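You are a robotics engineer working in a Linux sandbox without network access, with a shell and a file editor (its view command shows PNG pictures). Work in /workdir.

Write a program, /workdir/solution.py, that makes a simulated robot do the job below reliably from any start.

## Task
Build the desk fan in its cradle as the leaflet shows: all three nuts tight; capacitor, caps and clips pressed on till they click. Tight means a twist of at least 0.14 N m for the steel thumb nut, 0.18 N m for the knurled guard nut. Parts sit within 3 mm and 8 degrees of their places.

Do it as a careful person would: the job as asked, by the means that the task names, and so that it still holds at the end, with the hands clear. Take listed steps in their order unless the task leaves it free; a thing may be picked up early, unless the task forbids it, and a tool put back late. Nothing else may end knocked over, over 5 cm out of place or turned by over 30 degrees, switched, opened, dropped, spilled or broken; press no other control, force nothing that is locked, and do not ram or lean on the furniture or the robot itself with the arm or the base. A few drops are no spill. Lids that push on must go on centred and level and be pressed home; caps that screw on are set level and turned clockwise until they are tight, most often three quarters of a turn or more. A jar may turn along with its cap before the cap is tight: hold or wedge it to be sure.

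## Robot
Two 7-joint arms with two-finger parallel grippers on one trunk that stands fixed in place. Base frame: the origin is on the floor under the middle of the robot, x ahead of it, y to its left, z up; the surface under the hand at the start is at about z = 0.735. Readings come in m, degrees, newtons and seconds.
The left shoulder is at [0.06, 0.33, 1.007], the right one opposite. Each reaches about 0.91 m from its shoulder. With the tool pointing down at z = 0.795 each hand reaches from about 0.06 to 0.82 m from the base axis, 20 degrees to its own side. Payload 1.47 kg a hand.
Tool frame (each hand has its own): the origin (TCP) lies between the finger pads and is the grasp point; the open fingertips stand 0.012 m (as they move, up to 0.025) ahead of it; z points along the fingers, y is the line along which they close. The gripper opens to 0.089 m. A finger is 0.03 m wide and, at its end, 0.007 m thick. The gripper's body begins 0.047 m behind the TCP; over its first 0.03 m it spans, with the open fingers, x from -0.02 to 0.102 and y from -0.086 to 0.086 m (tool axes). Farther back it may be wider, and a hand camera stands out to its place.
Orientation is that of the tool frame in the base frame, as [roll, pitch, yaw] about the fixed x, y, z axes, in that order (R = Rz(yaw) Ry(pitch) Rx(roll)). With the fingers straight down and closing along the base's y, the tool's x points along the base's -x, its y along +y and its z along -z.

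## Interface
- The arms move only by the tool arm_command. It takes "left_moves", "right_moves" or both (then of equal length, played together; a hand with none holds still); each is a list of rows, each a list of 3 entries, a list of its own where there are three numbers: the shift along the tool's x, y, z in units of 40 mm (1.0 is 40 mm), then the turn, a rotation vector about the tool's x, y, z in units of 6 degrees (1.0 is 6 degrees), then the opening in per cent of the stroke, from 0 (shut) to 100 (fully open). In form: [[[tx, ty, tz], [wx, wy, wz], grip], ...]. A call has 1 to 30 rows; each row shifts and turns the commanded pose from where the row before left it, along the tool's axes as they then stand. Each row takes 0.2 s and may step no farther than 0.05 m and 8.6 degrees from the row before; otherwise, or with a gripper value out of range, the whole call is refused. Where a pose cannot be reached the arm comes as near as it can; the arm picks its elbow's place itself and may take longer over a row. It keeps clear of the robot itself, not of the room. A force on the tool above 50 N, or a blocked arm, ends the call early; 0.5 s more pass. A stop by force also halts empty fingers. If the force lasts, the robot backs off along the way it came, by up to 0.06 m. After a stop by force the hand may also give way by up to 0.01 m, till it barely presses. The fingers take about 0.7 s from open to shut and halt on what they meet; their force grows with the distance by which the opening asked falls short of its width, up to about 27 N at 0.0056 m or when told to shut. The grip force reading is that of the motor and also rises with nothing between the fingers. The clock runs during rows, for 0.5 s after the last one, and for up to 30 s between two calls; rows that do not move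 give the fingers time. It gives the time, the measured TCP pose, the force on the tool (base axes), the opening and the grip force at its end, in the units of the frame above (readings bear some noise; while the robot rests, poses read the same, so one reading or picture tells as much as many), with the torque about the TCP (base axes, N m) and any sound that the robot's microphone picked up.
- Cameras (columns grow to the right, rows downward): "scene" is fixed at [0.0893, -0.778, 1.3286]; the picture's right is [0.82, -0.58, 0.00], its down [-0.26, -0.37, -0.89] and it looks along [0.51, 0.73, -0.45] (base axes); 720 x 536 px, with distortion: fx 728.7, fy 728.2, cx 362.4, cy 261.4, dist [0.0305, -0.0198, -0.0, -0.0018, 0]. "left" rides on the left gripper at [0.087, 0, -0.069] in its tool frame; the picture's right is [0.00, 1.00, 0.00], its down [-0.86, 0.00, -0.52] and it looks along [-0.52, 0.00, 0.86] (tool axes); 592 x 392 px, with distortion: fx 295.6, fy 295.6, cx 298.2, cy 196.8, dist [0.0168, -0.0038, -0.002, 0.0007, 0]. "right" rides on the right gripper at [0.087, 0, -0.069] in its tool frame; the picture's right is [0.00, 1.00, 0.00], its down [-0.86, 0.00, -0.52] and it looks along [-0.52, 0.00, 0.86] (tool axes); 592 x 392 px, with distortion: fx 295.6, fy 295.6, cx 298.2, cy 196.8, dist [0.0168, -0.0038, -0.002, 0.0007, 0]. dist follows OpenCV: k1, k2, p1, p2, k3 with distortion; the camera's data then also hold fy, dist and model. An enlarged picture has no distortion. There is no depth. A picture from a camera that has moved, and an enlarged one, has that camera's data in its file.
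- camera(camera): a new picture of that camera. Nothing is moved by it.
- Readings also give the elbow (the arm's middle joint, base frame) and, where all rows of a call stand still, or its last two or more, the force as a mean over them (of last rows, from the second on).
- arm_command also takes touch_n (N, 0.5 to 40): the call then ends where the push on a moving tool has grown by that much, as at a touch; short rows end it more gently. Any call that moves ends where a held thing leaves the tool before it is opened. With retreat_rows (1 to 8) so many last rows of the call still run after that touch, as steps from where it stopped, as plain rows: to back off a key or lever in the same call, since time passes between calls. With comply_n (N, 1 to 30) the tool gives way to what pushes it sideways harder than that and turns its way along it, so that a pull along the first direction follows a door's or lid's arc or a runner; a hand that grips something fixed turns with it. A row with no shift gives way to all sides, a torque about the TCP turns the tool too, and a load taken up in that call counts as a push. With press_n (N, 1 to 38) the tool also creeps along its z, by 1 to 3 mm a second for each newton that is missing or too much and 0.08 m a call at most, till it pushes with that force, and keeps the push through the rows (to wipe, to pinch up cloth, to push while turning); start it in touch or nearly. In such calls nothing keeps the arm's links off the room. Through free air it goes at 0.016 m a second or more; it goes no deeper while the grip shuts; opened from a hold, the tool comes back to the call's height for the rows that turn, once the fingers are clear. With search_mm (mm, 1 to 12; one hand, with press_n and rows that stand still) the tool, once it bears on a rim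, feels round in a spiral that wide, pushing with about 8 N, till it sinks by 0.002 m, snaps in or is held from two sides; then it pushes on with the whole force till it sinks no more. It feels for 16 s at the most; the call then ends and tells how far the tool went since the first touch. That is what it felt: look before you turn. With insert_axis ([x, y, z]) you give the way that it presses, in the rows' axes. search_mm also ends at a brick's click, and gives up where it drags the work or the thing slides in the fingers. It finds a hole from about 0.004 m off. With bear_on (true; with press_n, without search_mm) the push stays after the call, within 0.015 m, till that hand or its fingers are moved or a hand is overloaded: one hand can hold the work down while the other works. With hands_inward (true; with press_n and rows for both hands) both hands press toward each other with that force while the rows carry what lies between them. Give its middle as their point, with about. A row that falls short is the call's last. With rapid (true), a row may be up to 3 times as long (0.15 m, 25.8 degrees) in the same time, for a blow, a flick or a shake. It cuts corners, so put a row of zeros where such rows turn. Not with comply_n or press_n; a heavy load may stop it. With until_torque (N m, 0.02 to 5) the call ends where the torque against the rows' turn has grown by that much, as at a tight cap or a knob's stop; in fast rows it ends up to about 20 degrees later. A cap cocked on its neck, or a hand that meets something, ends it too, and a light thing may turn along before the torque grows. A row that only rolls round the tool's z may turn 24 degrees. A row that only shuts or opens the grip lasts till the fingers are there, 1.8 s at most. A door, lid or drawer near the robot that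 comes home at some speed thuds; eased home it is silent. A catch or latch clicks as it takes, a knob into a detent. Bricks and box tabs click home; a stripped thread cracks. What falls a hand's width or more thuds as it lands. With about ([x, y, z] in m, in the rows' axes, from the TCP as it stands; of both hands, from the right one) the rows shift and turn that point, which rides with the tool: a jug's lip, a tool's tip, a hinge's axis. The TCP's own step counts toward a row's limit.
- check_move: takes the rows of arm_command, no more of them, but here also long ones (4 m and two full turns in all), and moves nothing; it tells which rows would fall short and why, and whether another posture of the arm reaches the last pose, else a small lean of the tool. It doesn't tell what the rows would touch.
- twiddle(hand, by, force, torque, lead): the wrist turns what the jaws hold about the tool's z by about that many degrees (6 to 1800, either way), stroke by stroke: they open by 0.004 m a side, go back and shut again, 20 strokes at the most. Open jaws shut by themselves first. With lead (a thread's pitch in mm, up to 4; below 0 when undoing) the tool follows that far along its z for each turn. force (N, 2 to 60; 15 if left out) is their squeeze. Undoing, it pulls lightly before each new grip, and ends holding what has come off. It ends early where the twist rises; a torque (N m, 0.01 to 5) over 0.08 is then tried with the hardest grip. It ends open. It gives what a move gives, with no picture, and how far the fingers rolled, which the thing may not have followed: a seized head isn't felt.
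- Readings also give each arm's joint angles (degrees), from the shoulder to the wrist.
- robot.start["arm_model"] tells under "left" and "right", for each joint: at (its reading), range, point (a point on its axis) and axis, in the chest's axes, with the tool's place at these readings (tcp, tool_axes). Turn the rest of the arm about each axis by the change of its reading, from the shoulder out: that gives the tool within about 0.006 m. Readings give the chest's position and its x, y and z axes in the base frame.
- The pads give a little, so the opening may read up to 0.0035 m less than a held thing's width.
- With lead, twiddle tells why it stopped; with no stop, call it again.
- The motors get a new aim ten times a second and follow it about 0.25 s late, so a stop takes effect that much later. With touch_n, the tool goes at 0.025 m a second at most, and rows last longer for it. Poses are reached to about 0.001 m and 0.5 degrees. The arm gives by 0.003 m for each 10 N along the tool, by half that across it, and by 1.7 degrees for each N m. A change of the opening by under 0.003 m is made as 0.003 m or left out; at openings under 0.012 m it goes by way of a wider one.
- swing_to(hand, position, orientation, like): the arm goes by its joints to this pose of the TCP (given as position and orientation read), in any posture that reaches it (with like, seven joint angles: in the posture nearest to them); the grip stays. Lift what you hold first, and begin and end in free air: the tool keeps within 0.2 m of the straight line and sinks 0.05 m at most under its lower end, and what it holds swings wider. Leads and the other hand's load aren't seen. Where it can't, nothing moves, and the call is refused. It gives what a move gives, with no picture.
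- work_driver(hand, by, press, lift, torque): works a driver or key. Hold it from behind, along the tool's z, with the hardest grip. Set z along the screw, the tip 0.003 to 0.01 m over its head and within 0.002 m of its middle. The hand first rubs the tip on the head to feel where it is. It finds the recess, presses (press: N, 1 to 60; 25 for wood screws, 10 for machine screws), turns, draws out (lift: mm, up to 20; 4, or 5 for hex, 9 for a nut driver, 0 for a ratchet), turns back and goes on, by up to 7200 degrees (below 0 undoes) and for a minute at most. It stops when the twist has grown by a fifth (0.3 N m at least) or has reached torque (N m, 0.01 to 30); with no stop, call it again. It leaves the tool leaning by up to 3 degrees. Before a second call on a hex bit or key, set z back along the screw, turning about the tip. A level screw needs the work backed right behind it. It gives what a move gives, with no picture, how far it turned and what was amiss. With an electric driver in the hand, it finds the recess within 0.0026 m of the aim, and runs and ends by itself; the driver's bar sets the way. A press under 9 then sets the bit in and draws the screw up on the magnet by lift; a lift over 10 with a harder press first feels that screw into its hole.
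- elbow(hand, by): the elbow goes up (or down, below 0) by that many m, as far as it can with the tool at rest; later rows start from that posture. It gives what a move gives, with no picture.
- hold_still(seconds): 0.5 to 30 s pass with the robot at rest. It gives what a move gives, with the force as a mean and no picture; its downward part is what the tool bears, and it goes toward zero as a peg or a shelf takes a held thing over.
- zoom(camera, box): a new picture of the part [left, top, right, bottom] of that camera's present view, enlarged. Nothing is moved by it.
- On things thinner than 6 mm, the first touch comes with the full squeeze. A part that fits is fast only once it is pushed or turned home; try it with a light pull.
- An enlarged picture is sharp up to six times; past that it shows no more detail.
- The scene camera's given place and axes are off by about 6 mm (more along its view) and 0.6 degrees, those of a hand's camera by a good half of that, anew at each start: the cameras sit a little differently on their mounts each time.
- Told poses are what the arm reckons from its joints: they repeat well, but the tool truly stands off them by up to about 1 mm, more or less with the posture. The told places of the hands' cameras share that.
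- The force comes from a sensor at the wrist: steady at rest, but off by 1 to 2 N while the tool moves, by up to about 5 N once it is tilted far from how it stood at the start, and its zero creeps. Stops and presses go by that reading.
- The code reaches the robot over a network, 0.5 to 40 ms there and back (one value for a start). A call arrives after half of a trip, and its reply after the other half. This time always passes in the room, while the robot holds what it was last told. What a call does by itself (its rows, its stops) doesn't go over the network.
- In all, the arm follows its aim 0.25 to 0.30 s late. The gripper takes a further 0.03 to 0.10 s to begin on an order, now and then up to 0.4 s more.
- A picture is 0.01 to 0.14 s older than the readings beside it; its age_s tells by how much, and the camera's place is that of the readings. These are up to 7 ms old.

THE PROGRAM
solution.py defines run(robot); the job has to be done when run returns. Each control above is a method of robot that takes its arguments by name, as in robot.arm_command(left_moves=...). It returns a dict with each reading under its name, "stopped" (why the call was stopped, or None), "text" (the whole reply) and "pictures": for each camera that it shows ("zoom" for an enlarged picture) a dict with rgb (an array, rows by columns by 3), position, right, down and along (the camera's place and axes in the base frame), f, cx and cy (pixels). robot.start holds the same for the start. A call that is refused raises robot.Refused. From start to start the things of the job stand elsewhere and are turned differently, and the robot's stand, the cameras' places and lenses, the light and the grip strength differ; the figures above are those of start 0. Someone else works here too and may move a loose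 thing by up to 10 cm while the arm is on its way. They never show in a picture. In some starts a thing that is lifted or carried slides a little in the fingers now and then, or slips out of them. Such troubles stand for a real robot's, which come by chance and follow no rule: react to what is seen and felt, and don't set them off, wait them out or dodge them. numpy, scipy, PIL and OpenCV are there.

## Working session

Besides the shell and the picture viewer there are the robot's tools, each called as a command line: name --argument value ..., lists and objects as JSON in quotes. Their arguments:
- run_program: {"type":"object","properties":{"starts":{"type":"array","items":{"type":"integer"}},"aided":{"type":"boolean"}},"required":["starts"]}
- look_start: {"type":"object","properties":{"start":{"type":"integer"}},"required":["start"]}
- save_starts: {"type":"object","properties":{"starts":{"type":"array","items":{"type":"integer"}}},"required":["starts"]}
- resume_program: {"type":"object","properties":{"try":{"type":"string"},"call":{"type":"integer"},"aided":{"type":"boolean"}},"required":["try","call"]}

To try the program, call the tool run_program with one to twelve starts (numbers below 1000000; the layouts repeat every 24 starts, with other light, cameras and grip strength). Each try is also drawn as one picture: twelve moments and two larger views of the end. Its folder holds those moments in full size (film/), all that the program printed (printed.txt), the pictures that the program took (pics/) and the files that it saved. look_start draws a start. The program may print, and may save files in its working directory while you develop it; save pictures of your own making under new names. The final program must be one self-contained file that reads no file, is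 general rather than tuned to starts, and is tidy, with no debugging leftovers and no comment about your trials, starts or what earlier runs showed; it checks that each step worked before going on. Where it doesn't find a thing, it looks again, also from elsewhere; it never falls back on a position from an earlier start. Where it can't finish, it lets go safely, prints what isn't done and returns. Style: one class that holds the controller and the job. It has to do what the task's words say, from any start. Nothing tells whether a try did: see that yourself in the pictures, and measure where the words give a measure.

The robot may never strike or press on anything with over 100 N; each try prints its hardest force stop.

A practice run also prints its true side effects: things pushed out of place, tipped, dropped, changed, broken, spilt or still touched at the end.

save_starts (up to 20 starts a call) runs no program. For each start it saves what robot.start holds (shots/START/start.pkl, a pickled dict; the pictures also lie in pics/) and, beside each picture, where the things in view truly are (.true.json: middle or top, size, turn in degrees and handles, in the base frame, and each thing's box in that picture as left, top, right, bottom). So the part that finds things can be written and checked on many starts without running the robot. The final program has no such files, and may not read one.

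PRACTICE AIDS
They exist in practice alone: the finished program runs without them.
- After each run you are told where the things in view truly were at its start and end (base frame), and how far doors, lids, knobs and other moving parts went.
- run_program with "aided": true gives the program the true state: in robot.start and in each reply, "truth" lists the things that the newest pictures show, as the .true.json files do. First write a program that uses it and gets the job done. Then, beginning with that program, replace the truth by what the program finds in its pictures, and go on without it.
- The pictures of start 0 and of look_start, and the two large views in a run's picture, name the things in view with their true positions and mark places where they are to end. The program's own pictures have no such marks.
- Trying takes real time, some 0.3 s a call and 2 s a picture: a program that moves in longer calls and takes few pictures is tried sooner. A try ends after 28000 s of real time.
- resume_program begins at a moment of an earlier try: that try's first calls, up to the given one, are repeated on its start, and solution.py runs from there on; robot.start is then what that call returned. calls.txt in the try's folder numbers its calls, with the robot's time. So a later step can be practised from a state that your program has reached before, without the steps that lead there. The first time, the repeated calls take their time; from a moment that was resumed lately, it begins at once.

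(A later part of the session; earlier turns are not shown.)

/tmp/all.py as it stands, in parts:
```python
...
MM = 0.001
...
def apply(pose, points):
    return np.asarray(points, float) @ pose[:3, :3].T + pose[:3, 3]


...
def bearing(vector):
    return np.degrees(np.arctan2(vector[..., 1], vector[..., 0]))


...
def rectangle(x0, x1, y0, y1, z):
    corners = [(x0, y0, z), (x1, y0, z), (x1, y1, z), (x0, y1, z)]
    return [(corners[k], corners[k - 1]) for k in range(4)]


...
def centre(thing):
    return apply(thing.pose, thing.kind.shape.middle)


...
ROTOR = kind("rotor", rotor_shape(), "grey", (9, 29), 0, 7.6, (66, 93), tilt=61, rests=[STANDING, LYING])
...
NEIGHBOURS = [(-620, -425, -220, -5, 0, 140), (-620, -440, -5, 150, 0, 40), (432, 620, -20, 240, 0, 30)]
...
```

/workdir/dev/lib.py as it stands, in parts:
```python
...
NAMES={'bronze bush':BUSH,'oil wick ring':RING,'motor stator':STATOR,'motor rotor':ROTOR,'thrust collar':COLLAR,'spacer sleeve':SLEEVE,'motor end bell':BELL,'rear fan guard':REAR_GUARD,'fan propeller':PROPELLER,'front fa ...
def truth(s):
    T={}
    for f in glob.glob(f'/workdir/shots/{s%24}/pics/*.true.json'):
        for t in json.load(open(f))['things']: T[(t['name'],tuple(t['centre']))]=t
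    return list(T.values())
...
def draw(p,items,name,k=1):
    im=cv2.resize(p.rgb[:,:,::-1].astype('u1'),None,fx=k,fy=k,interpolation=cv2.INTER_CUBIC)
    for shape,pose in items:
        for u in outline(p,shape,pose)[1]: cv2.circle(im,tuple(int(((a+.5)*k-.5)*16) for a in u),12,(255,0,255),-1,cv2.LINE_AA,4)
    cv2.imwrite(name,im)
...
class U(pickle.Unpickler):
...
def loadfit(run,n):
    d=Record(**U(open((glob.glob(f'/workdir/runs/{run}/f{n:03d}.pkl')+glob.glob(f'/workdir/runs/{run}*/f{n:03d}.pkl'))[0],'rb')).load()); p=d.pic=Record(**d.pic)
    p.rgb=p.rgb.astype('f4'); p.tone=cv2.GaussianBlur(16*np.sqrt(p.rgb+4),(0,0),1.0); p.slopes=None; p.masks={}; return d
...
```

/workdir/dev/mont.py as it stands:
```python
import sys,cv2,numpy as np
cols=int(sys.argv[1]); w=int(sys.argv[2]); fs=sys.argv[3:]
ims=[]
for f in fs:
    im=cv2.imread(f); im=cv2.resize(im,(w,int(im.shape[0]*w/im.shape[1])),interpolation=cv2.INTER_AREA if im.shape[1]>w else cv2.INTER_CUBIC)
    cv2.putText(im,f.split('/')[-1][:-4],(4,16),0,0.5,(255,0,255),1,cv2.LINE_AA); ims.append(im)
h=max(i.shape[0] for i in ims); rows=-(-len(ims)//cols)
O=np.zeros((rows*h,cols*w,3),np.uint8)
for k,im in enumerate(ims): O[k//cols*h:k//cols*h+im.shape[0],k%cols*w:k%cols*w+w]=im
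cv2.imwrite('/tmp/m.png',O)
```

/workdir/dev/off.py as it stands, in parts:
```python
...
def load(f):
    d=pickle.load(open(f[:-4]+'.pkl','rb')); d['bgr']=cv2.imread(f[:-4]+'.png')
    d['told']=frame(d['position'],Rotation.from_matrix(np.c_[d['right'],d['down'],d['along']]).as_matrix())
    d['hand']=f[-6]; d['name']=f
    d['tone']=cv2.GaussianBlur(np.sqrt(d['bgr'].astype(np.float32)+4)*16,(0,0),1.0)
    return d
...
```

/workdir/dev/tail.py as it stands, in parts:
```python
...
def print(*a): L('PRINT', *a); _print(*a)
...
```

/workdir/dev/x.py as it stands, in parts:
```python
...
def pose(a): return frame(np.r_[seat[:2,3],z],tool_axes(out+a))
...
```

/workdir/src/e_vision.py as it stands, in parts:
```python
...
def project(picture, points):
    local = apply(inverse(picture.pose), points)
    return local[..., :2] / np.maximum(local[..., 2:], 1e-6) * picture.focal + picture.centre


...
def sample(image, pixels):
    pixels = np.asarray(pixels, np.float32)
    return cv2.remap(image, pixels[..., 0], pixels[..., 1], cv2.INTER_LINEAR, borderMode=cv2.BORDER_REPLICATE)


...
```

```bash
cd /workdir && cat src/i_job.py
```

```text
    # ------------------------------------------------------------ taking and placing

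    def others(self, thing):
        return [other for other in self.things
                if other is not thing and np.linalg.norm((other.pose - thing.pose)[:3, 3]) < 0.22]

    def seated(self, kind):
        return next(thing for thing in self.things if thing.kind is kind and thing.seated)

    def refit(self, pictures, thing, freedom, reach, **options):
        """Measures a thing anew, close to where it was; tells whether the pictures show it there."""
        others = self.others(thing)
        pose, support = fit(pictures, thing.kind.shape, thing.pose, freedom, reach, others, **options)
        shown = support > 0.42 - 0.15 * colour_share(pictures, thing.kind, pose, others)
        if shown:
            thing.pose = pose
        return shown

    def take(self, thing, plan):
        """Picks a thing up as planned, after a close look at it."""
        hand, kind = plan.hand, thing.kind
        self.take_turn(hand)
        self.opening[hand] = min(plan.opening + 0.02, STROKE)
        self.travel(hand, shifted(thing.pose @ plan.grip, HOVER * UP))
        self.errand = thing
        level = [3, 3, 0.5, 0, 0, 3 * (kind.period > 0 or 45 < slant(thing.pose) < 135)]
        if not self.refit([self.look_at(hand, kind, thing.pose)], thing, level, 4):
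            self.phantoms.append(centre(thing))
            raise RuntimeError(f"the {kind.name} is not where it was")
        self.opening[hand] = plan.opening
        self.move(hand, shifted(thing.pose @ plan.grip, 0.018 * UP), step=0.012)
        self.aim[hand] = self.tool[hand]
        if self.move(hand, thing.pose @ plan.grip, step=0.005, touch_n=6):
            self.dropped.append(kind.name)
            raise RuntimeError(f"the fingers met something on the way to the {kind.name}")
        if not self.refit([self.look_at(hand, kind, thing.pose)], thing, level, 1.5):
            raise RuntimeError(f"the {kind.name} is not between the fingers")
        self.play(hand, [0.0])
        thing.overrated = wrap(underside(thing) - self.table, BOARD[5])
        thing.held, thing.width, thing.support = inverse(self.tool[hand]) @ thing.pose, self.width(hand), 0.5
        if not -4.5 * MM < thing.width - kind.width < 2 * MM:
            self.dropped.append(kind.name)
            self.play(hand, [plan.opening])
            raise RuntimeError(f"the fingers did not close on the {kind.name}")
        self.load[hand] = thing
        self.rise(hand, 0.02, step=0.007)
        self.weigh_up(hand)

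    def holding(self, hand):
        return self.load[hand] is not None and self.width(hand) > self.load[hand].width - 2 * MM

    def weigh_up(self, hand):
        """Measures how the load sits in the fingers."""
        thing = self.load[hand]
        if not self.holding(hand):
            raise RuntimeError(f"the {thing.kind.name} has slipped out of the fingers")
        picture = self.look_at(hand, thing.kind, self.tool[hand] @ thing.held)
        tool = picture.tool
        thing.pose = tool @ thing.held
        axes, pivot = tool[:3, :3], apply(tool, (0, 0, 0.02))
        pose, support = fit([picture], thing.kind.shape, thing.pose, [0.6, 1, 0.6, 0.7, 1.5, 1], 2, axes=axes, pivot=pivot)
        if support < min(thing.support - 0.1, 0.45):
            for x, z, pitch in product((0, -4 * MM, 4 * MM), (0, 5 * MM), (0, -10, 10)):
                start = shifted(turned(thing.pose, pitch * axes[:, 1], pivot), axes @ (x, 0, z))
                trial = fit([picture], thing.kind.shape, start, [2, 1, 3, 2, 6, 5], 5, axes=axes, pivot=pivot)
                if trial[1] > support + 0.03:
                    pose, support = trial
                if support > thing.support - 0.05:
                    break
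        if support > 0.25:
            thing.pose, thing.held, thing.support = pose, inverse(tool) @ pose, support

    def tool_for(self, hand, goal):
        """The tool pose that brings the load to a pose."""
        return goal @ inverse(self.load[hand].held)

    def height(self, hand):
        """How high the base of the load is above the bench."""
        load = self.load[hand]
        return (self.tool[hand] @ load.held)[2, 3] - load.overrated - self.table

    def let_go(self, hand, opening):
        thing = self.load[hand]
        if not self.holding(hand):
            raise RuntimeError(f"the {thing.kind.name} has slipped out of the fingers")
        thing.pose = self.tool[hand] @ thing.held
        self.play(hand, [opening])
        self.load[hand] = None

    def set_down(self, hand, goal, opening):
        """Sets the load down on the bench."""
        thing = self.load[hand]
        self.travel(hand, shifted(self.tool_for(hand, goal), 0.014 * UP))
        self.weigh_up(hand)
        self.move(hand, shifted(self.tool_for(hand, goal), -1 * MM * UP), step=0.003, touch_n=3)
        self.let_go(hand, opening)
        thing.pose = shifted(goal, (centre(thing) - apply(goal, thing.kind.shape.middle)) * (1, 1, 0))
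        thing.pose[2, 3] -= underside(thing) - self.table
        self.rise(hand, HOVER)
        picture = self.look_at(hand, thing.kind, thing.pose)
        if not self.refit([picture], thing, [3, 3, 0.5, 0, 0, 3], 3):
            self.dropped.append(thing.kind.name)
            raise RuntimeError(f"the {thing.kind.name} did not stay as it was set down")
        self.read_label([picture], thing)
        self.errand = None

    def sight(self, hand, step):
        """How the part that carries the peg or hole stands off its due place, as this camera has it from here."""
        host = self.seated(step.host)
        mouth = apply(self.cradle.pose, np.r_[step.seat[:2, 3], step.entry])
        picture = self.look(hand, mouth, max(step.kind.shape.radius + 0.015, 0.05))
        play = [1, 1, 0] if host.kind is ROTOR else [0, 0, 0.3 if host is self.cradle else 1.5]
        pose, support = fit([picture], host.kind.shape, host.pose, [1, 1, 0.4] + play, 3, self.others(host),
                            pivot=host.pose[:3, 3])
        return pose @ inverse(host.pose) if support > 0.25 else np.eye(4)

    def insert(self, step, plan):
        """Brings the load over its peg or hole and lowers it to its seat."""
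        hand, drift = plan.hand, np.eye(4)

        def at(height):
            level = self.table + height + self.load[hand].overrated
            place = np.r_[apply(drift, np.r_[plan.goal[:2, 3], level])[:2], level]
            return self.tool_for(hand, frame(place, turn(bearing(drift[:3, 0]) * UP) @ plan.goal[:3, :3]))

        def home():
            return self.height(hand) < step.release + 2.5 * MM

        self.travel(hand, at(step.entry + CLEARANCE))
        self.clicked = False
        for _ in range(3):
            self.weigh_up(hand)
            drift = self.sight(hand, step)
            self.move(hand, at(step.entry + 0.011))
            if not self.move(hand, at(step.entry + 4 * MM), step=2 * MM, touch_n=5):
                self.aim[hand] = self.tool[hand]
                heights = np.linspace(step.entry + 4 * MM, step.release - 3 * MM, int((step.entry - step.release) / 0.004) + 4)
                self.play(hand, [at(height) for height in heights[1:]], touch_n=6)
            if not home() and self.holding(hand):
                self.press(hand, 8, search_mm=3)
            if home():
                return
            self.rise(hand, step.entry + CLEARANCE - self.height(hand), step=0.008)
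        raise RuntimeError(f"the {step.kind.name} would not go home")

    def press(self, hand, force, rows=2, **options):
        """Presses straight down."""
        self.play(hand, [self.aim[hand]] * rows, press_n=force, insert_axis=(-self.aim[hand][2, :3]).tolist(), **options)

    def click_home(self, step, hand):
        for force in (10, 15, 20, 26, 32):
            if not self.clicked and self.holding(hand):
                self.press(hand, force, rows=5)
        if not self.clicked:
            raise RuntimeError(f"the {step.kind.name} did not click")

    def screw(self, step, hand):
        """Turns a nut down in strokes of the wrist that keep the fingers' links off the rotor's shaft.

        The pads slip on a nut not far above its due torque, so the last strokes ask for less and less of a margin.
        """
        kind, seat, shoulder = step.kind, self.cradle.pose @ step.seat, self.shoulder[hand]
        tips = seat[:3, 3] + kind.band[0] * UP
        grips = [frame(tips + tip_reach(kind.width) * UP, seat[:3, :3] @ tool_axes(side)) for side in (0, 180)]
        middle = min(grips, key=lambda grip: abs(wrist_turn(shoulder, grip)))
        leaning = np.degrees(max(stretch(shoulder, middle) - ARM_LENGTH + 0.01, 0) / WRIST_BACK)
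        middle = turned(middle, leaning * heading(bearing(wrist_line(shoulder, middle)) - 90), tips)
        opening = kind.width + 5 * MM

        def stroke(start, end, pace):
            return [middle @ upright((0, 0, 0), angle) for angle in np.linspace(start, end, int(abs(end - start) / pace) + 2)]

        def angle():
            return bearing((inverse(middle) @ self.aim[hand])[:3, 0])

        def regrip():
            self.play(hand, [opening] + stroke(angle(), -65, 23)[1:] + [0.0])
            if self.width(hand) < kind.width - 4.5 * MM:
                raise RuntimeError(f"the {kind.name} is not on its thread")

        self.play(hand, [opening] + self.line(hand, self.aim[hand], middle, step=0.005))
        self.load[hand] = None
        self.aim[hand] = shifted(self.aim[hand], (self.tool[hand] - self.aim[hand])[:3, 3] / 2)
        for _ in range(32):
            regrip()
            if self.play(hand, stroke(-65, 65, 23)[1:], until_torque=0.11):
                for margin in (1.4, 1.3, 1.2, 1.1):
                    regrip()
                    if self.play(hand, stroke(-65, 35, 4)[1:], until_torque=margin * step.finish):
                        return self.play(hand, [opening] + stroke(angle(), 0, 23)[1:])
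        raise RuntimeError(f"the {kind.name} does not get tight")

    # ------------------------------------------------------------ the job

    def lay_out(self):
        """Moves the parts that could not be taken to their seats when their turn comes, while there is still room."""
        for step, thing, scene in self.foresee():
            for _ in range(4):
                thing.ready = thing.ready or self.plan_step(step, thing, thing.pose, scene) is not None
                plan = None if thing.ready else self.plan_relay(step, thing, scene)
                if plan is None:
                    break
                self.take(thing, plan)
                self.set_down(plan.hand, plan.goal, plan.opening)

    def make_room(self, thing):
        """Moves the part that lies nearest to a thing out of its way."""
        tree = cKDTree(apply(thing.pose, thing.kind.shape.skin))
        near = [(tree.query(apply(other.pose, other.kind.shape.skin))[0].min(), step, other, scene)
                for step, other, scene in self.foresee() if other is not thing]
        for _, step, other, scene in sorted(near, key=lambda entry: entry[0])[:3]:
            plan = self.plan_relay(step, other, scene)
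            if plan:
                self.take(other, plan)
                return self.set_down(plan.hand, plan.goal, plan.opening)
        raise RuntimeError(f"there is no room to take the {thing.kind.name}")

    def fit_part(self, step):
        """Takes a step's part to its seat, makes it fast, and looks whether it sits there."""
        kind = step.kind
        for _ in range(3):
            self.lay_out()
            thing = self.part_for(step, self.things)
            if thing is None:
                raise RuntimeError(f"the {kind.name} was not found")
            plan = self.plan_step(step, thing, thing.pose, self.things)
            if plan:
                break
            if not thing.ready:
                self.make_room(thing)
            thing.ready = False
        else:
            raise RuntimeError(f"there is no way to take the {kind.name} to its seat")
        hand = plan.hand
        self.take(thing, plan)
        self.insert(step, plan)
        if step.finish == "click":
            self.click_home(step, hand)
        if step.finish in (None, "click"):
            self.let_go(hand, plan.opening)
        else:
            self.screw(step, hand)
        self.rise(hand, 0.05)
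        seat = shifted(plan.goal, (step.seat[2, 3] - step.release) * UP)
        thing.pose = seat
        self.refit([self.look_at(hand, kind, seat)], thing, [0.6, 0.6, 3, 2, 2, 2], 3, pivot=seat[:3, 3])
        thing.pose, thing.seated, self.errand = seat, True, None

    def empty_hand(self):
        """Sets down what the working hand still holds, and lifts the hand clear."""
        hand = self.working
        if hand is None:
            return
        thing = self.load[hand]
        if thing and not self.holding(hand):
            self.dropped.append(thing.kind.name)
            self.load[hand] = None
        self.rise(hand, 0.05)
        if self.load[hand]:
            thing.pose = self.tool[hand] @ thing.held
            foot = np.r_[centre(thing)[:2], underside(thing) - self.table]
            goals = [shifted(thing.pose, spot - foot) for spot in self.free_spots(thing)]
            goal = min(goals, key=lambda goal: self.strain(hand, self.tool_for(hand, goal)[None], HOVER)[0])
            self.set_down(hand, goal, thing.kind.width + 0.01)

    def recover(self):
        """After a setback: empties the hand and looks where everything is now."""
        self.empty_hand()
        self.things = [thing for thing in self.things if thing is not self.errand]
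        self.errand = None
        self.take_stock(self.survey(VIEWS[0]))

    def persist(self, step):
        """Does a step, with new tries after setbacks."""
        for attempt in range(5):
            try:
                if attempt:
                    self.recover()
                return self.fit_part(step)
            except RuntimeError as setback:
                print(f"Setback: {setback}.")
        raise RuntimeError(f"the {step.kind.name} could not be fitted")

    def build(self):
        try:
            self.get_bearings()
            for step in JOB:
                self.persist(step)
            print("The fan is built.")
        except (RuntimeError, self.robot.Refused) as failure:
            print(f"Stopped: {failure}. Not fitted:", ", ".join(step.kind.name for step in self.steps_left()))
        try:
            self.empty_hand()
            if self.working:
                self.park(self.working)
        except (RuntimeError, self.robot.Refused) as failure:
            print(f"The hand could not be parked: {failure}.")


def run(robot):
    FanBuilder(robot).build()
```

```bash
cd /workdir && ls dev runs && cat dev/mk dev/lib.py dev/ls dev/ed.py dev/pl.py && cat dev/tail.py
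```

```text
dev:
base.py
cfg.json
cradle1.pkl
ed.py
fit_cradle.py
fit_cradle2.py
fit_parts.py
lg
lib.py
ls
mk
mont.py
off.py
pl.py
t_arm.py
t_survey.py
tail.py
things10.pkl
things11.pkl
things16.pkl
things23.pkl
things4.pkl
things5.pkl
things7.pkl
things8.pkl
x.py

runs:
003_start3
004_start0
005_start0
006_start1
007_start0
008_start10
008_start11
008_start16
008_start23
008_start4
008_start5
008_start7
008_start8
009_start4
010_start4
011_start0
012_start0
013_start0
014_start0
015_start0
016_start0
017_start0
018_start0
019_start0
020_start0
021_start1
021_start4
021_start5
021_start8
#!/bin/bash
# dev/mk [last] [run-dir checkpoint[:first]] [extra]
cd /workdir; cat src/*.py dev/tail.py > solution.py; python3 -m py_compile solution.py || exit 1
python3 - "$@" <<'P'
import sys,json,re
a=sys.argv[1:]; c={}
if a: c['last']=int(a[0])
if len(a)>2:
    k=a[2].split(':')
    c['ck']=f'/workdir/runs/{a[1]}/ck_{k[0]}.pkl'; c['first']=int(k[-1])
    print(re.findall(f'== checkpoint {k[0]} call.*',open(f'/workdir/runs/{a[1]}/log.txt').read()))
if len(a)>3: c['extra']=a[3]
json.dump(c,open('/workdir/dev/cfg.json','w'))
P
import glob,pickle,json,sys,time
open('/tmp/all.py','w').write(_src:=''.join(open(f).read() for f in sorted(glob.glob('/workdir/src/*.py')))); exec(compile(_src,'/tmp/all.py','exec'))
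np.set_printoptions(precision=2,suppress=True,linewidth=170)
NAMES={'bronze bush':BUSH,'oil wick ring':RING,'motor stator':STATOR,'motor rotor':ROTOR,'thrust collar':COLLAR,'spacer sleeve':SLEEVE,'motor end bell':BELL,'rear fan guard':REAR_GUARD,'fan propeller':PROPELLER,'front fan guard':FRONT_GUARD,'steel thumb nut':NUT,'motor capacitor':CAPACITOR,'knurled guard nut':GUARD_NUT,'spinner cap':SPINNER}
def truth(s):
    T={}
    for f in glob.glob(f'/workdir/shots/{s%24}/pics/*.true.json'):
        for t in json.load(open(f))['things']: T[(t['name'],tuple(t['centre']))]=t
    return list(T.values())
def survey(s): return [develop(p,p['hand'],p['tool'],STROKE) for p in pickle.load(open(f'/workdir/runs/008_start{s}/survey.pkl','rb'))]
def draw(p,items,name,k=1):
    im=cv2.resize(p.rgb[:,:,::-1].astype('u1'),None,fx=k,fy=k,interpolation=cv2.INTER_CUBIC)
    for shape,pose in items:
        for u in outline(p,shape,pose)[1]: cv2.circle(im,tuple(int(((a+.5)*k-.5)*16) for a in u),12,(255,0,255),-1,cv2.LINE_AA,4)
    cv2.imwrite(name,im)
def old(f):
    d=pickle.load(open(f[:-4]+'.pkl','rb')); d['rgb']=cv2.imread(f)[:,:,::-1]; h=f[-6]
    p=develop(d,h,frame(*d['tool']),d['width']); c={'l':[0.02,-1.13,-3.76,.24,.18,.17],'r':[-4.0,1.68,-2.71,-.37,.06,.14]}[h]
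    p.pose=p.told@frame(np.array(c[:3])*MM,turn(c[3:])); return p
def olds(*pats): return [old(f) for p in pats for f in sorted(glob.glob(f'/workdir/runs/006_start1/{p}.png'))]
def climb(P,build,x,steps=(2,1,.5,.25),fix=()):
    """coordinate search on edge support; build(x)->(shape,pose)"""
    def sc(x,s):
        sh,T=build(Record(**x)); w=[]
        for p in P:
            _,u,n=outline(p,sh,T)
            if len(u)>3: w.append(nearest_edges(p,u,n,max(1,s*0.6*scale(p,T[:3,3])))[1])
        return np.concatenate(w).mean()
    for s in steps:
        b=sc(x,s)
        for it in range(6):
            moved=False
            for k in x:
                if k in fix: continue
                for d in (s,-s):
                    y={**x,k:x[k]+d}; v=sc(y,s)
                    if v>b+1e-4: x,b,moved=y,v,True; break
            if not moved: break
    print(round(b,2),', '.join(f'{k}={v:.1f}' for k,v in x.items())); return x
def crop(p,k,T,name,z=3):
    draw(p,[(k.shape,T)],'/tmp/t.png',z); im=cv2.imread('/tmp/t.png'); u=(project(p,apply(T,k.shape.middle))*z).astype(int)
    im=cv2.copyMakeBorder(im,400,400,400,400,0); cv2.imwrite(name,im[u[1]+175:u[1]+625,u[0]+175:u[0]+625])
KINDS={k.name:k for k in LOOSE+[CRADLE]}
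def fake(s,upto=None):
    b=FanBuilder(Record(start=pickle.load(open(f'/workdir/shots/{s}/start.pkl','rb'))))
    b.things=[Record(kind=KINDS[n],pose=T,seated=n=='cradle',ready=False,score=.5) for n,T in pickle.load(open(f'/workdir/dev/things{s}.pkl','rb'))]; b.cradle=b.things[0]; return b
class U(pickle.Unpickler):
    def persistent_load(s,n): return KINDS[n]
def loadfit(run,n):
    d=Record(**U(open((glob.glob(f'/workdir/runs/{run}/f{n:03d}.pkl')+glob.glob(f'/workdir/runs/{run}*/f{n:03d}.pkl'))[0],'rb')).load()); p=d.pic=Record(**d.pic)
    p.rgb=p.rgb.astype('f4'); p.tone=cv2.GaussianBlur(16*np.sqrt(p.rgb+4),(0,0),1.0); p.slopes=None; p.masks={}; return d
def ck(run,n):
    b=FanBuilder.__new__(FanBuilder); b.__dict__.update(U(open((glob.glob(f'/workdir/runs/{run}/ck_{n}.pkl')+glob.glob(f'/workdir/runs/{run}*/ck_{n}.pkl'))[0],'rb')).load()); return b
#!/bin/bash
# dev/ls run from-pattern to-pattern : short log
d=$(ls -d /workdir/runs/$1* | tail -1)
sed -n "/${2:-.}/,/${3:-^END}/p" $d/log.txt | grep -v '^ *File\|^    [a-z~^]\|^  *[~^]\|^== check' | sed 's/np.float64//g' | { [ -n "$ALL" ] && cat || grep -v "arm_c . [0-9]*  t.*[0-9]  *$\|swing . 0  t.*[0-9]  *$\|'touch_n': [56]} t.*[0-9]  *$\|'until_torque': 0.11} t.*[0-9]  *$"; } | sed "s/stopped in row/row/; s/ (left hand)//; s/ (right hand)//; s/the left tool //; s/the right tool //; s/  */ /g; s/\[ /[/g; s/'//g; s/arm_c //; s/the torque grew by the amount.*/TORQUE/; s/{went since[^}]*}//; s/thumb //; s/guard clip/clip/" | cut -c1-${W:-170} | head -${N:-70}
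def sub(p,a,b):
    p='/workdir/'+(p if '/' in p else __import__('glob').glob(f'src/{p}_*',root_dir='/workdir')[0]); s=open(p).read(); assert a in s,(p,a); open(p,'w').write(s.replace(a,b))
def cut(p,a,z,b):
    p='/workdir/'+(p if '/' in p else __import__('glob').glob(f'src/{p}_*',root_dir='/workdir')[0]); s=open(p).read(); i=s.index(a); j=s.index(z,i+1) if z else len(s); open(p,'w').write(s[:i]+b+s[j:])
exec(open('/workdir/dev/lib.py').read())
def dry(b,name):
    t0=time.time(); out=[]
    def take(thing,plan): b.errand=thing; b.working=plan.hand; b.p=plan
    def set_down(hand,goal,opening):
        t=b.errand; out.append(f'<{t.kind.name[:9]} {hand[0]}{b.p.way.tilt} {slant(t.pose):.0f}>{slant(goal):.0f}>'); t.pose=goal
    b.take,b.set_down=take,set_down
    for st in JOB:
        for _ in range(3):
            b.lay_out(); th=b.part_for(st,b.things)
            if th is None: out.append('MISSING '+st.kind.name); b.things.append(Record(kind=st.kind,pose=b.cradle.pose@st.seat,seated=True)); break
            p=b.plan_step(st,th,th.pose,b.things)
            if p: break
            try:
                if not th.ready: out.append('room:'); b.make_room(th)
            except RuntimeError: break
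            th.ready=False
        if th is None: continue
        out.append(f'{p.hand[0]}{p.way.tilt}/{p.cost:.0f}' if p else 'FAIL '+st.kind.name); th.pose,th.seated=b.cradle.pose@st.seat,True
        if p: b.working=p.hand
    print(name,f'{time.time()-t0:.0f}s',' '.join(out),flush=True)
for a in sys.argv[1:]:
    if '_' in a: b=ck(a+'/../'+a,0) if 0 else ck(a+'/',0)
    else: b=fake(int(a))
    b.dropped,b.phantoms=[],[]
    for t in b.things: t.ready=False
    dry(b,a)


# ======== dev tail
import pickle, json, os, time, traceback
cv2.setNumThreads(1)
np.set_printoptions(precision=1, suppress=True, linewidth=200)
_log = open('log.txt', 'w', buffering=1)
def L(*a): _log.write(' '.join(f'{x:.2f}' if isinstance(x, float) else str(x) for x in a) + '\n')
_K = {k.name: k for k in LOOSE + [CRADLE]}
class Spy:
    def __init__(s, r, n=0): s.r, s.n, s.start, s.Refused = r, n, r.start, r.Refused
    def __getattr__(s, name):
        def call(**kw):
            s.n += 1
            out = getattr(s.r, name)(**kw)
            if name not in ('zoom', 'camera', 'check_move'):
                h = kw.get('hand') or ('left' if 'left_moves' in kw else 'right')
                opt = {k: v for k, v in kw.items() if k not in ('left_moves', 'right_moves', 'like', 'position', 'orientation', 'hand', 'insert_axis')}
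                extra = {k: v for k, v in out.items() if k not in ('text', 'pictures', 'truth', 'clock', 'stopped', 'chest position', 'chest axes', 'stops so far') and not k.startswith(('left', 'right', 'stopped'))}
                L(f'    #{s.n}', name[:5], h[0], len(kw.get(h + '_moves', [])), opt or '', 't', out['clock'], np.array(out[h + '_position']) * 1000, 'F', out[h + '_contact_force'], 'T', out[h + '_ft_torque'][2], 'az', round(out[h + '_orientation'][2]), 'j3', round(out[h + '_joint angles'][2]), 'w', round(out[h + '_width'] * 1000, 1), out[h + '_gripper_force'], (out['stopped'] or '').replace('it sank and bears again, or is held from two sides', 'SANK').replace('the force on the tool changed by as much as was asked', 'TOUCH').split('; the commanded')[0], extra or '')
                if name == 'twiddle': L('      ', ' | '.join(x for x in out['text'].split('\n') if not x.startswith(('left_', 'right_', 'chest', 'clock'))))
            elif out.get('heard'): L('HEARD in zoom', out['heard'])
            return out
        return call
class P(pickle.Pickler):
    def persistent_id(s, o): return o.name if isinstance(o, Record) and hasattr(o, 'spot') else None
class U(pickle.Unpickler):
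    def persistent_load(s, n): return _K[n]
def checkpoint(b, name):
    for t in b.things: t.__dict__.pop('picture', None)
    d = {k: v for k, v in b.__dict__.items() if k != 'robot'}; d['n'] = b.robot.n
    P(open(f'ck_{name}.pkl', 'wb')).dump(d); L(f'== checkpoint {name} call {b.robot.n}')
_fit, _count, _B = fit, [0], [None]
def fit(pictures, shape, pose, freedom, reach=3.0, others=(), **kw):
    out, sup = _fit(pictures, shape, pose, freedom, reach, others, **kw)
    if traceback.extract_stack()[-2].name != 'likeness' and (reach != 5 or sup > 0.45):
        ax = kw.get('axes', np.eye(3)); kind = next((k for k in _K.values() if k.shape is shape), None); _count[0] += 1
        pv = apply(inverse(pose), kw['pivot']) if kw.get('pivot') is not None else shape.middle
        rel = apply(inverse(_B[0].cradle.pose), out[:3, 3]) * 1000
        L(f'  fit{_count[0]}', traceback.extract_stack()[-2].name.replace('refit', traceback.extract_stack()[-3].name), kind and kind.name, 'sup', float(sup), 'col', float(colour_share(pictures, kind, out, others)) if kind else '', 'd', (apply(out, pv) - apply(pose, pv)) @ ax * 1000, rotation_vector(out @ inverse(pose)) @ ax, 'at', rel, 'slant', float(slant(out)))
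        p = pictures[-1]; im = p.rgb[:, :, ::-1].astype('u1').copy()
        for u in outline(p, shape, out, others)[1]: cv2.circle(im, tuple(int(a * 16) for a in u), 14, (255, 0, 255), -1, cv2.LINE_AA, 4)
        cv2.imwrite(f'f{_count[0]:03d}.jpg', im)
        P(open(f'f{_count[0]:03d}.pkl', 'wb')).dump(dict(pic={k: (v.astype('u1') if k == 'rgb' else v) for k, v in p.__dict__.items() if k not in ('tone', 'slopes', 'masks')}, kind=kind, pose=pose, out=out, others=[Record(kind=o.kind, pose=o.pose) for o in others], cradle=_B[0].cradle.pose))
    return out, sup
def _wrap(name, show):
    f = getattr(FanBuilder, name)
    def g(self, *a, **k):
        t0 = time.time(); out = f(self, *a, **k); L(' ', name, f'{time.time() - t0:.0f}s', *show(self, a, out)); return out
    setattr(FanBuilder, name, g)
_wrap('insert', lambda b, a, o: ['height', b.height(a[1].hand) * 1000])
_wrap('plan_relay', lambda b, a, o: [a[1].kind.name, o and (o.goal[:2, 3] * 1000, round(slant(o.goal)))])
_wrap('calibrate', lambda b, a, o: [a[0], o[:3, 3] * 1000, float(bearing(o[:3, 0])), b.mount[a[0]][:3, 3] * 1000, rotation_vector(b.mount[a[0]]).round(2).tolist()])
_ns = [0]
def _stock(b, a, o):
    _ns[0] += 1
    P(open(f'survey{_ns[0]}.pkl', 'wb')).dump(dict(things=b.things, pics=[{k: (v.astype('u1') if k == 'rgb' else v) for k, v in p.__dict__.items() if k not in ('tone', 'slopes', 'masks')} for p in a[0]]))
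    return ['; '.join(f'{t.kind.name} {t.score:.2f} {(centre(t)[:2] * 1000).round()} {slant(t.pose):.0f}' for t in b.things if not t.seated)]
_wrap('take_stock', _stock)
_print = print
def print(*a): L('PRINT', *a); _print(*a)
_take = FanBuilder.take
def _t(self, thing, o):
    L(' take', thing.kind.name, centre(thing) * 1000, (o.hand, round(float(o.cost), 1), o.way.tilt, o.way.offset, float(o.way.floor * 1000), 'open', round(o.opening * 1000), 'az', round(attitude(thing.pose @ o.grip)[1]), round(attitude(o.goal @ o.grip)[1])))
    return _take(self, thing, o)
FanBuilder.take = _t
_persist = FanBuilder.persist
def _p(self, step):
    i = next(k for k, s in enumerate(JOB) if s is step)
    if i < _cfg.get('first', 0) or i >= _cfg.get('last', 99): return
    if not _cfg.get('ck') and i == 0: checkpoint(self, 0)
    L('STEP', i, step.kind.name, 'clock', self.reading['clock'], 'real', round(time.time() - _t0)); _persist(self, step); checkpoint(self, i + 1)
FanBuilder.persist = _p
def run(robot):
    global _cfg, _t0
    cfg = _cfg = json.load(open('/workdir/dev/cfg.json')); _t0 = time.time()
    if cfg.get('ck'):
        d = U(open(cfg['ck'], 'rb')).load(); b = FanBuilder.__new__(FanBuilder); n = d.pop('n'); b.__dict__.update(d); b.robot = Spy(robot, n); b.tool = {}; b.note(robot.start if 'left_position' in robot.start else b.reading)
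        b.get_bearings = lambda: b.__dict__.pop('get_bearings')
    else: b = FanBuilder(Spy(robot))
    _B[0] = b
    try:
        if cfg.get('extra'): exec(open(cfg['extra']).read(), dict(globals(), b=b))
        else: b.build()
    except Exception:
        L(traceback.format_exc()); _print(traceback.format_exc()[-300:])
    L('END clock', b.reading['clock'], 'real', round(time.time() - _t0))
```

```bash
cd /workdir && cat > /tmp/r1.py <<'E'
exec(open('/workdir/dev/lib.py').read())
for t in truth(5):
    if 'rotor' in t['name']: print(t)
for t in truth(3):
    if 'rotor' in t['name']: print(t)
for n in (5,6,46,47):
    d=loadfit('021_start5',n); p=d.pic
    print(n,p.size,d.out[:3,3]*1000,d.out[:3,2],centre(Record(kind=ROTOR,pose=d.out))*1000, 'eye',p.pose[:3,3]*1000)
    cv2.imwrite(f'/tmp/raw{n}.png',p.rgb[:,:,::-1].astype('u1'))
    draw(p,[(ROTOR.shape,d.out)],f'/tmp/ov{n}.png',1)
E
OMP_NUM_THREADS=1 python3 /tmp/r1.py; python3 dev/mont.py 2 800 /tmp/raw5.png /tmp/ov5.png /tmp/raw47.png /tmp/ov47.png; grep -n "rotor" runs/021_start5/log.txt | head -30 | cut -c1-200
```

```text
{'name': 'motor rotor', 'centre': [0.732, -0.091, 0.752], 'size': [0.034, 0.034, 0.12], 'yaw': 93.0, 'tilt': 90, 'foot_top_z': [0.732, 0.772], 'box': [126, 248, 149, 273]}
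{'name': 'motor rotor', 'centre': [0.775, 0.048, 0.752], 'size': [0.034, 0.034, 0.12], 'yaw': -88.0, 'tilt': 90, 'foot_top_z': [0.728, 0.775], 'box': [187, 267, 197, 306]}
5 [592 393] [672.98 -94.48 750.27] [1.   0.05 0.  ] [732.89 -91.25 750.27] eye [756.49 -84.9  928.59]
6 [592 393] [672.63 -94.43 750.22] [ 1.    0.05 -0.  ] [732.55 -91.3  750.22] eye [755.5 -86.3 928.1]
46 [592 393] [679.6  -82.12 750.57] [ 0.98 -0.18  0.  ] [738.58 -93.09 750.57] eye [764.19 -97.91 928.4 ]
47 [592 393] [678.66 -81.88 750.63] [ 0.98 -0.18  0.  ] [737.66 -92.77 750.63] eye [761.12 -93.8  874.19]
44:  take_stock 126s rear guard 0.64 [684. 213.] 0; front guard 0.64 [ 696. -326.] 0; propeller 0.62 [401. 246.] 0; stator 0.51 [ 503. -270.] 0; end bell 0.63 [ 299. -244.] 0; wooden stand 0.63 [ 756.
47:  plan_relay 0s rotor (array([340.,  80.]), 90)
48: take rotor [732.4 -89.6 750.4] ('right', 5.1, 48, 0, 66.0, 'open', 18, 'az', 3, 0)
51:  fit5 take rotor sup 0.25 col 1.00 d [ 0.5 -1.7 -0.1] [-0.   0.   0.6] at [-37.7 -82.2  16.6] slant 90.00
52:PRINT Setback: the rotor is not where it was.
75:  take_stock 27s rear guard 0.64 [684. 213.] 0; front guard 0.64 [ 696. -326.] 0; propeller 0.62 [401. 246.] 0; stator 0.51 [ 503. -270.] 0; end bell 0.63 [ 299. -244.] 0; wooden stand 0.63 [ 756. 
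76:  plan_relay 0s rotor (array([340.,  80.]), 90)
77: take rotor [732.5 -90.1 750.3] ('right', 5.1, 48, 0, 66.0, 'open', 18, 'az', 2, 0)
79:  fit6 take rotor sup 0.24 col 1.00 d [ 0.1 -1.2 -0.1] [-0.   0.   0.6] at [-37.6 -81.8  16.5] slant 90.00
80:PRINT Setback: the rotor is not where it was.
103:  take_stock 28s rear guard 0.64 [684. 213.] 0; front guard 0.64 [ 696. -326.] 0; propeller 0.62 [401. 246.] 0; stator 0.51 [ 503. -270.] 0; end bell 0.63 [ 299. -244.] 0; wooden stand 0.63 [ 756.
104:  plan_relay 0s rotor None
145:  plan_relay 0s rotor None
179:  take_stock 29s rear guard 0.64 [684. 213.] 0; front guard 0.64 [ 696. -326.] 0; propeller 0.62 [401. 246.] 0; stator 0.51 [ 503. -270.] 0; end bell 0.63 [ 299. -244.] 0; wooden stand 0.63 [ 756.
180:  plan_relay 0s rotor None
203:  plan_relay 0s rotor None
226:STEP 3 rotor clock 559.30 real 801
227:  plan_relay 0s rotor None
247:  plan_relay 0s rotor None
266:  plan_relay 0s rotor None
283:PRINT Setback: there is no way to take the rotor to its seat.
299:  take_stock 25s rear guard 0.64 [621. 179.] 0; front guard 0.64 [ 696. -326.] 0; propeller 0.62 [401. 246.] 0; end bell 0.63 [ 299. -244.] 0; wooden stand 0.63 [ 756. -192.] 0; badge cap 0.48 [ 6
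300:  plan_relay 0s rotor (array([ 400., -300.]), 90)
301: take rotor [739.8 -95.  750.5] ('right', 4.6, 48, 0, 66.0, 'open', 18, 'az', -14, 0)
303:  fit46 take rotor sup 0.30 col 1.00 d [-1.2  2.   0. ] [-0.  -0.   3.5] at [-25.3 -88.8  16.9] slant 90.00
306:  fit47 take rotor sup 0.36 col 0.00 d [-0.9  0.3  0.1] [-0.  -0.   0.1] at [-25.1 -87.9  16.9] slant 90.00
307:PRINT Setback: the rotor is not between the fingers.
330:  take_stock 17s rear guard 0.64 [621. 179.] 0; front guard 0.64 [ 696. -326.] 0; propeller 0.62 [401. 246.] 0; end bell 0.63 [ 299. -244.] 0; wooden stand 0.63 [ 756. -192.] 0; badge cap 0.48 [ 6
331:  plan_relay 1s rotor None
349: take rotor [615.5 317.6 750.4] ('left', 4.8, 36, 0, 66.0, 'open', 18, 'az', 92, 60)
```

View /tmp/m.png

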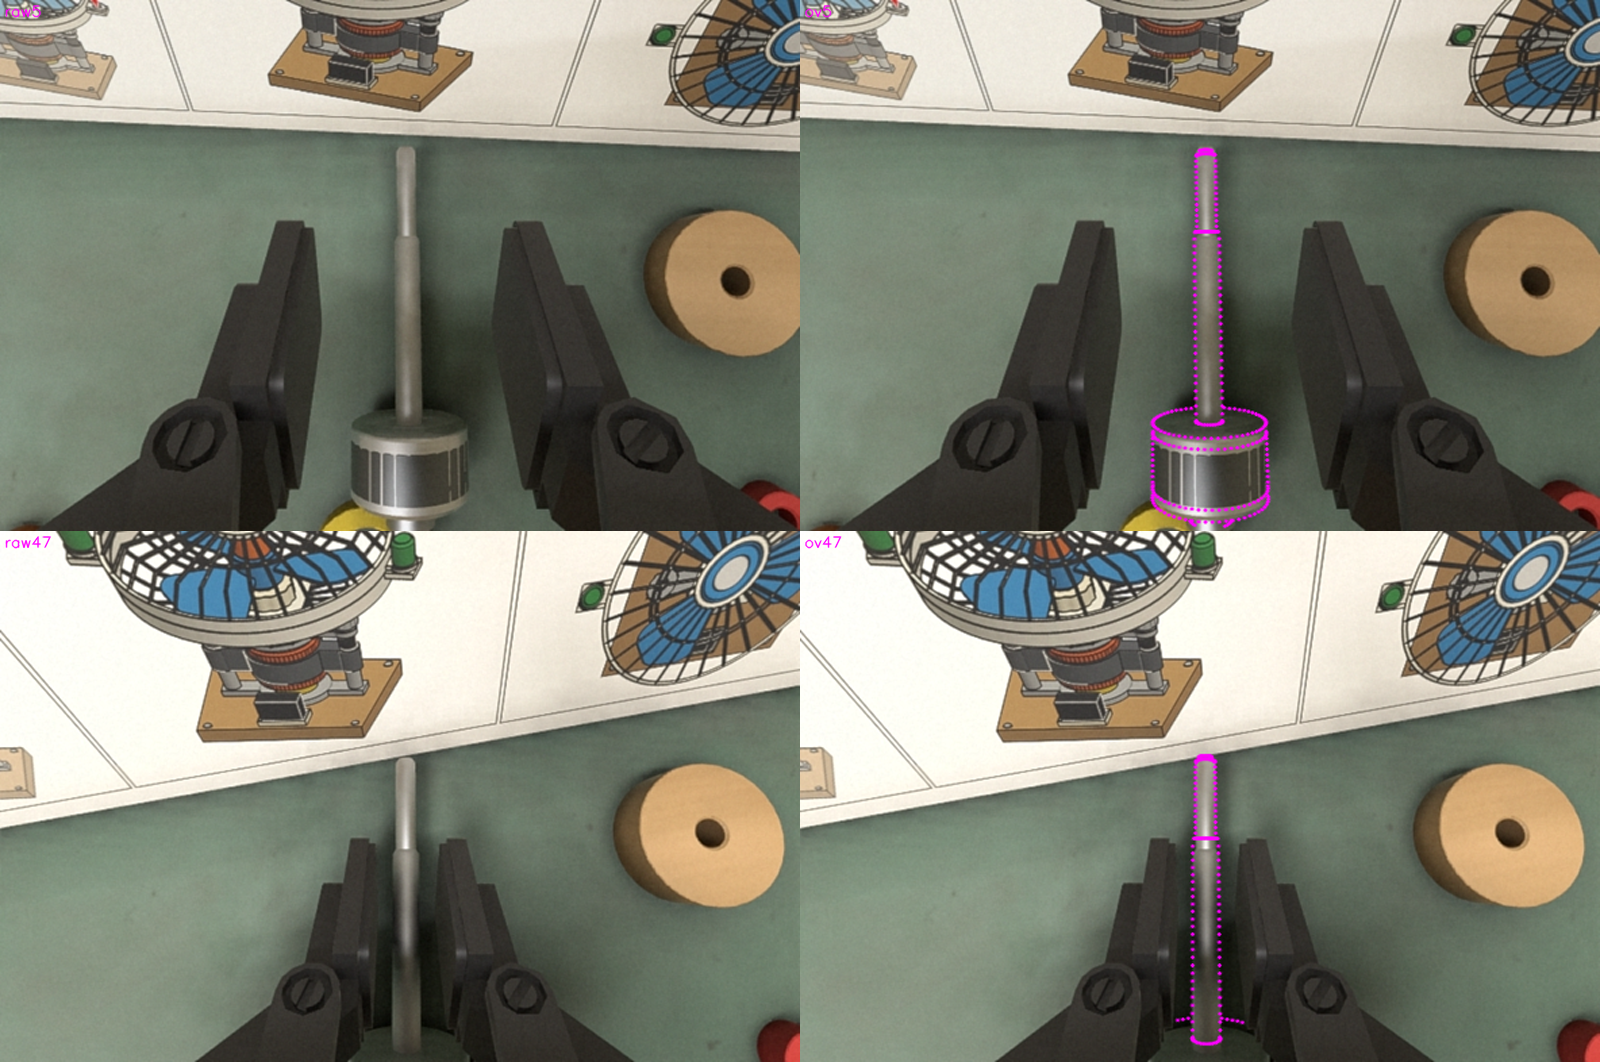

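```bash
cd /workdir && cat runs/021_start*/log.txt runs/020*/log.txt | grep -E "fit[0-9]+ (take|set_down|fit_part)" | sed -E 's/ *fit[0-9]+ //; s/ d \[.*//' | awk '{k=$1; n=""; for(i=2;i<NF-3;i++) n=n"_"$i; a[k n]=a[k n]" "$(NF-2)"/"$NF} END{for(x in a) print x":"a[x]}' | sed 's/0\././g; s/1\.00/1/g' | sort; grep -n "take_stock" runs/021_start5/log.txt | cut -c1-1500 | sed -E 's/.*(rotor[^;]*;).*/\1/' | cut -c1-100
```

```text
fit_part_badge_cap: .54/.92 .47/1
fit_part_bronze_bush: .68/1 .66/1 .56/1 .61/1
fit_part_capacitor: .61/1 .62/1
fit_part_end_bell: .52/1 .43/.82 .51/1
fit_part_front_guard: .47/.92 .51/1
fit_part_guard_clip: .38/1 .44/1 .33/1 .36/1
fit_part_guard_nut: .37/1 .37/1
fit_part_oil_wick_ring: .68/1 .63/1 .59/1 .65/1
fit_part_propeller: .51/.95 .46/.53
fit_part_rear_guard: .59/1 .60/1
fit_part_rotor: .57/.95 .56/.95 .65/1
fit_part_spacer_sleeve: .54/1 .46/.85 .54/1 .48/.92 .49/1 .58/1
fit_part_spinner_cap: .55/1 .51/1
fit_part_stator: .55/1 .46/1 .49/1 .58/1
fit_part_thrust_collar: .67/1 .67/1 .59/1
fit_part_thumb_nut: .57/1 .43/1 .57/1 .58/1 .45/1
set_down_badge_cap: .53/1 .51/1
set_down_capacitor: .42/.67 .53/1 .50/.92 .63/.00
set_down_guard_clip: .45/1
set_down_guard_nut: .45/1
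set_down_rear_guard: .60/1 .59/1 .61/1 .61/1
set_down_spinner_cap: .53/1
set_down_thrust_collar: .55/1
take_badge_cap: .53/.83 .61/.75 .52/1 .59/.92 .51/1 .56/.62 .50/1 .55/.71
take_bronze_bush: .65/1 .64/1 .62/1 .62/1 .61/1 .61/1 .60/1 .57/1
take_capacitor: .58/1 .52/1 .58/.46 .62/.38 .61/1 .49/1 .64/1 .63/1 .59/.79 .54/.21 .58/.50 .64/.46
take_end_bell: .42/1 .40/.25 .42/.88 .49/.38 .56/1 .55/1
take_front_guard: .57/.72 .50/.32 .59/.68 .51/.20
take_guard_clip: .01/.00 .42/1 .43/1 .27/1 .26/1 .26/1 .27/1 .36/1 .36/1 .39/1 .48/1 .47/.53 .33/1 .40/1
take_guard_nut: .42/1 .45/.91 .46/1 .47/.68 .46/1 .46/.91
take_oil_wick_ring: .58/1 .51/1 .57/1 .51/1 .47/.86 .46/.73 .38/.68 .62/1 .56/1
take_propeller: .53/1 .46/.32 .56/1 .54/.32
take_rear_guard: .64/1 .60/1 .60/1 .57/1 .61/1 .57/1 .61/1 .58/1 .60/1 .57/1 .64/1 .61/1
take_rotor: .45/1 .49/1 .44/1 .42/.74 .25/1 .24/1 .30/1 .36/.00 .07/1 .09/1 .60/1 .48/1
take_spacer_sleeve: .54/1 .52/.80 .53/1 .52/.80 .54/1 .53/.87 .51/1 .55/.40 .49/1 .58/1 .50/1 .49/1
take_spinner_cap: .55/1 .57/.31 .50/1 .50/1 .41/1 .54/1
take_stator: .48/1 .52/1 .49/1 .51/1 .51/1 .54/1 .03/.00 .56/1 .56/.97
take_thrust_collar: .62/1 .60/1 .54/1 .48/1 .57/1 .48/1 .58/1 .48/1
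take_thumb_nut: .65/1 .68/1 .55/1 .56/1 .65/1 .65/1 .47/.88 .51/.35 .49/.88 .53/.41 .48/1 .52/.94 .03/.00 .03/.00 .65/1 .68/1 .55/1 .53/.94
rotor 0.34 [732. -90.] 90;
75:  take_stock 27s rear guard 0.64 [684. 213.] 0; front guard 0.64 [ 696. -326.] 0; propeller 0.62 
103:  take_stock 28s rear guard 0.64 [684. 213.] 0; front guard 0.64 [ 696. -326.] 0; propeller 0.62
179:  take_stock 29s rear guard 0.64 [684. 213.] 0; front guard 0.64 [ 696. -326.] 0; propeller 0.62
299:  take_stock 25s rear guard 0.64 [621. 179.] 0; front guard 0.64 [ 696. -326.] 0; propeller 0.62
330:  take_stock 17s rear guard 0.64 [621. 179.] 0; front guard 0.64 [ 696. -326.] 0; propeller 0.62
374:  take_stock 20s rear guard 0.64 [ 461. -321.] 0; front guard 0.64 [ 696. -326.] 0; propeller 0.
401:  take_stock 22s rear guard 0.64 [ 461. -321.] 0; front guard 0.64 [ 696. -326.] 0; propeller 0.
```

```bash
cd /workdir && cat > /tmp/r2.py <<'E'
exec(open('/workdir/dev/lib.py').read())
for s in range(24):
    T=truth(s); c=[t for t in T if 'cradle' in t['name']]
    if s==0: print(sorted(set(t['name'] for t in T)))
    b=None
    print(s, [(t['name'][:14],t['centre'],t['size'],t.get('yaw'),t.get('tilt')) for t in T if t['name'] not in NAMES and not any(w in t['name'] for w in ('clip','badge','wooden stand'))] if s in(4,5) else '')
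E
OMP_NUM_THREADS=1 python3 /tmp/r2.py | grep -v "^[0-9]* *$"; ls runs/021_start5 | grep -v "^f[0-9]"; ls runs/021_start5/film
```

```text
['bronze bush', 'fan propeller', 'front fan guard', 'knurled guard nut', 'motor capacitor', 'motor end bell', 'motor rotor', 'motor stator', 'oil wick ring', 'rear fan guard', 'spacer sleeve', 'spinner cap', 'steel thumb nut', 'thrust collar']
4 []
5 []
calls.txt
ck_0.pkl
ck_1.pkl
ck_2.pkl
ck_3.pkl
film
film.png
log.txt
pics
printed.txt
solution.py
survey1.pkl
survey2.pkl
survey3.pkl
survey4.pkl
survey5.pkl
survey6.pkl
survey7.pkl
survey8.pkl
00_0s.png
01_23s.png
02_83s.png
03_113s.png
04_175s.png
05_222s.png
06_307s.png
07_430s.png
08_543s.png
09_692s.png
10_883s.png
11_1059s.png
```

```bash
cd /workdir && cat > /tmp/r3.py <<'E'
exec(open('/workdir/dev/lib.py').read())
def loadsurvey(run,n):
    d=U(open(f'/workdir/runs/{run}/survey{n}.pkl','rb')).load(); P=[]
    for q in d['pics']:
        p=Record(**q); p.rgb=p.rgb.astype('f4'); p.tone=cv2.GaussianBlur(16*np.sqrt(p.rgb+4),(0,0),1.0); p.slopes=None; p.masks={}; P.append(p)
    return d['things'],P
def ortho(P,cr,name,k=1.0):
    xs=np.arange(-700,700,1/k); ys=np.arange(-380,420,1/k)
    g=np.stack(np.meshgrid(xs,ys),-1); g=np.concatenate([g*[-1,1],np.zeros(g.shape[:2]+(1,))],-1)*MM
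    W=apply(cr,g); im=np.zeros(g.shape,'f4'); best=np.full(g.shape[:2],1e9)
    for p in P:
        u=project(p,W); ok=np.all((u>2)&(u<p.size-3),-1); d=np.linalg.norm(W-p.pose[:3,3],axis=-1); m=ok&(d<best)
        im[m]=sample(p.rgb,u)[m]; best[m]=d[m]
    im=im[:,:,::-1].astype('u1').copy()
    for x0,x1,y0,y1,_,_ in NEIGHBOURS: cv2.rectangle(im,(int((700-x0)*k),int((y0+380)*k)),(int((700-x1)*k),int((y1+380)*k)),(0,0,255),1)
    for x in range(-600,700,100): cv2.putText(im,str(x),(int((700-x)*k)-10,12),0,.4,(0,255,255))
    for y in range(-300,420,100): cv2.putText(im,str(y),(0,int((y+380)*k)),0,.4,(0,255,255))
    cv2.imwrite(name,im)
if __name__=='__main__':
  for s in (1,4,5,8):
    T,P=loadsurvey(f'021_start{s}',1); print(s,T[0].pose[:3,3],bearing(T[0].pose[:3,0])); ortho(P,T[0].pose,f'/tmp/o{s}.png',.7)
E
sed -n '/^def loadsurvey/,/^if __name/p' /tmp/r3.py | head -n -1 >> dev/lib.py
OMP_NUM_THREADS=1 python3 /tmp/r3.py;  python3 dev/mont.py 2 980 /tmp/o1.png /tmp/o4.png /tmp/o5.png /tmp/o8.png
```

```text
1 [0.59 0.04 0.74] 90.11395887836296
4 [0.59 0.04 0.73] 90.09885411184248
5 [ 0.59 -0.06  0.73] 90.00510750669544
8 [0.69 0.04 0.74] 90.04159515597742
```

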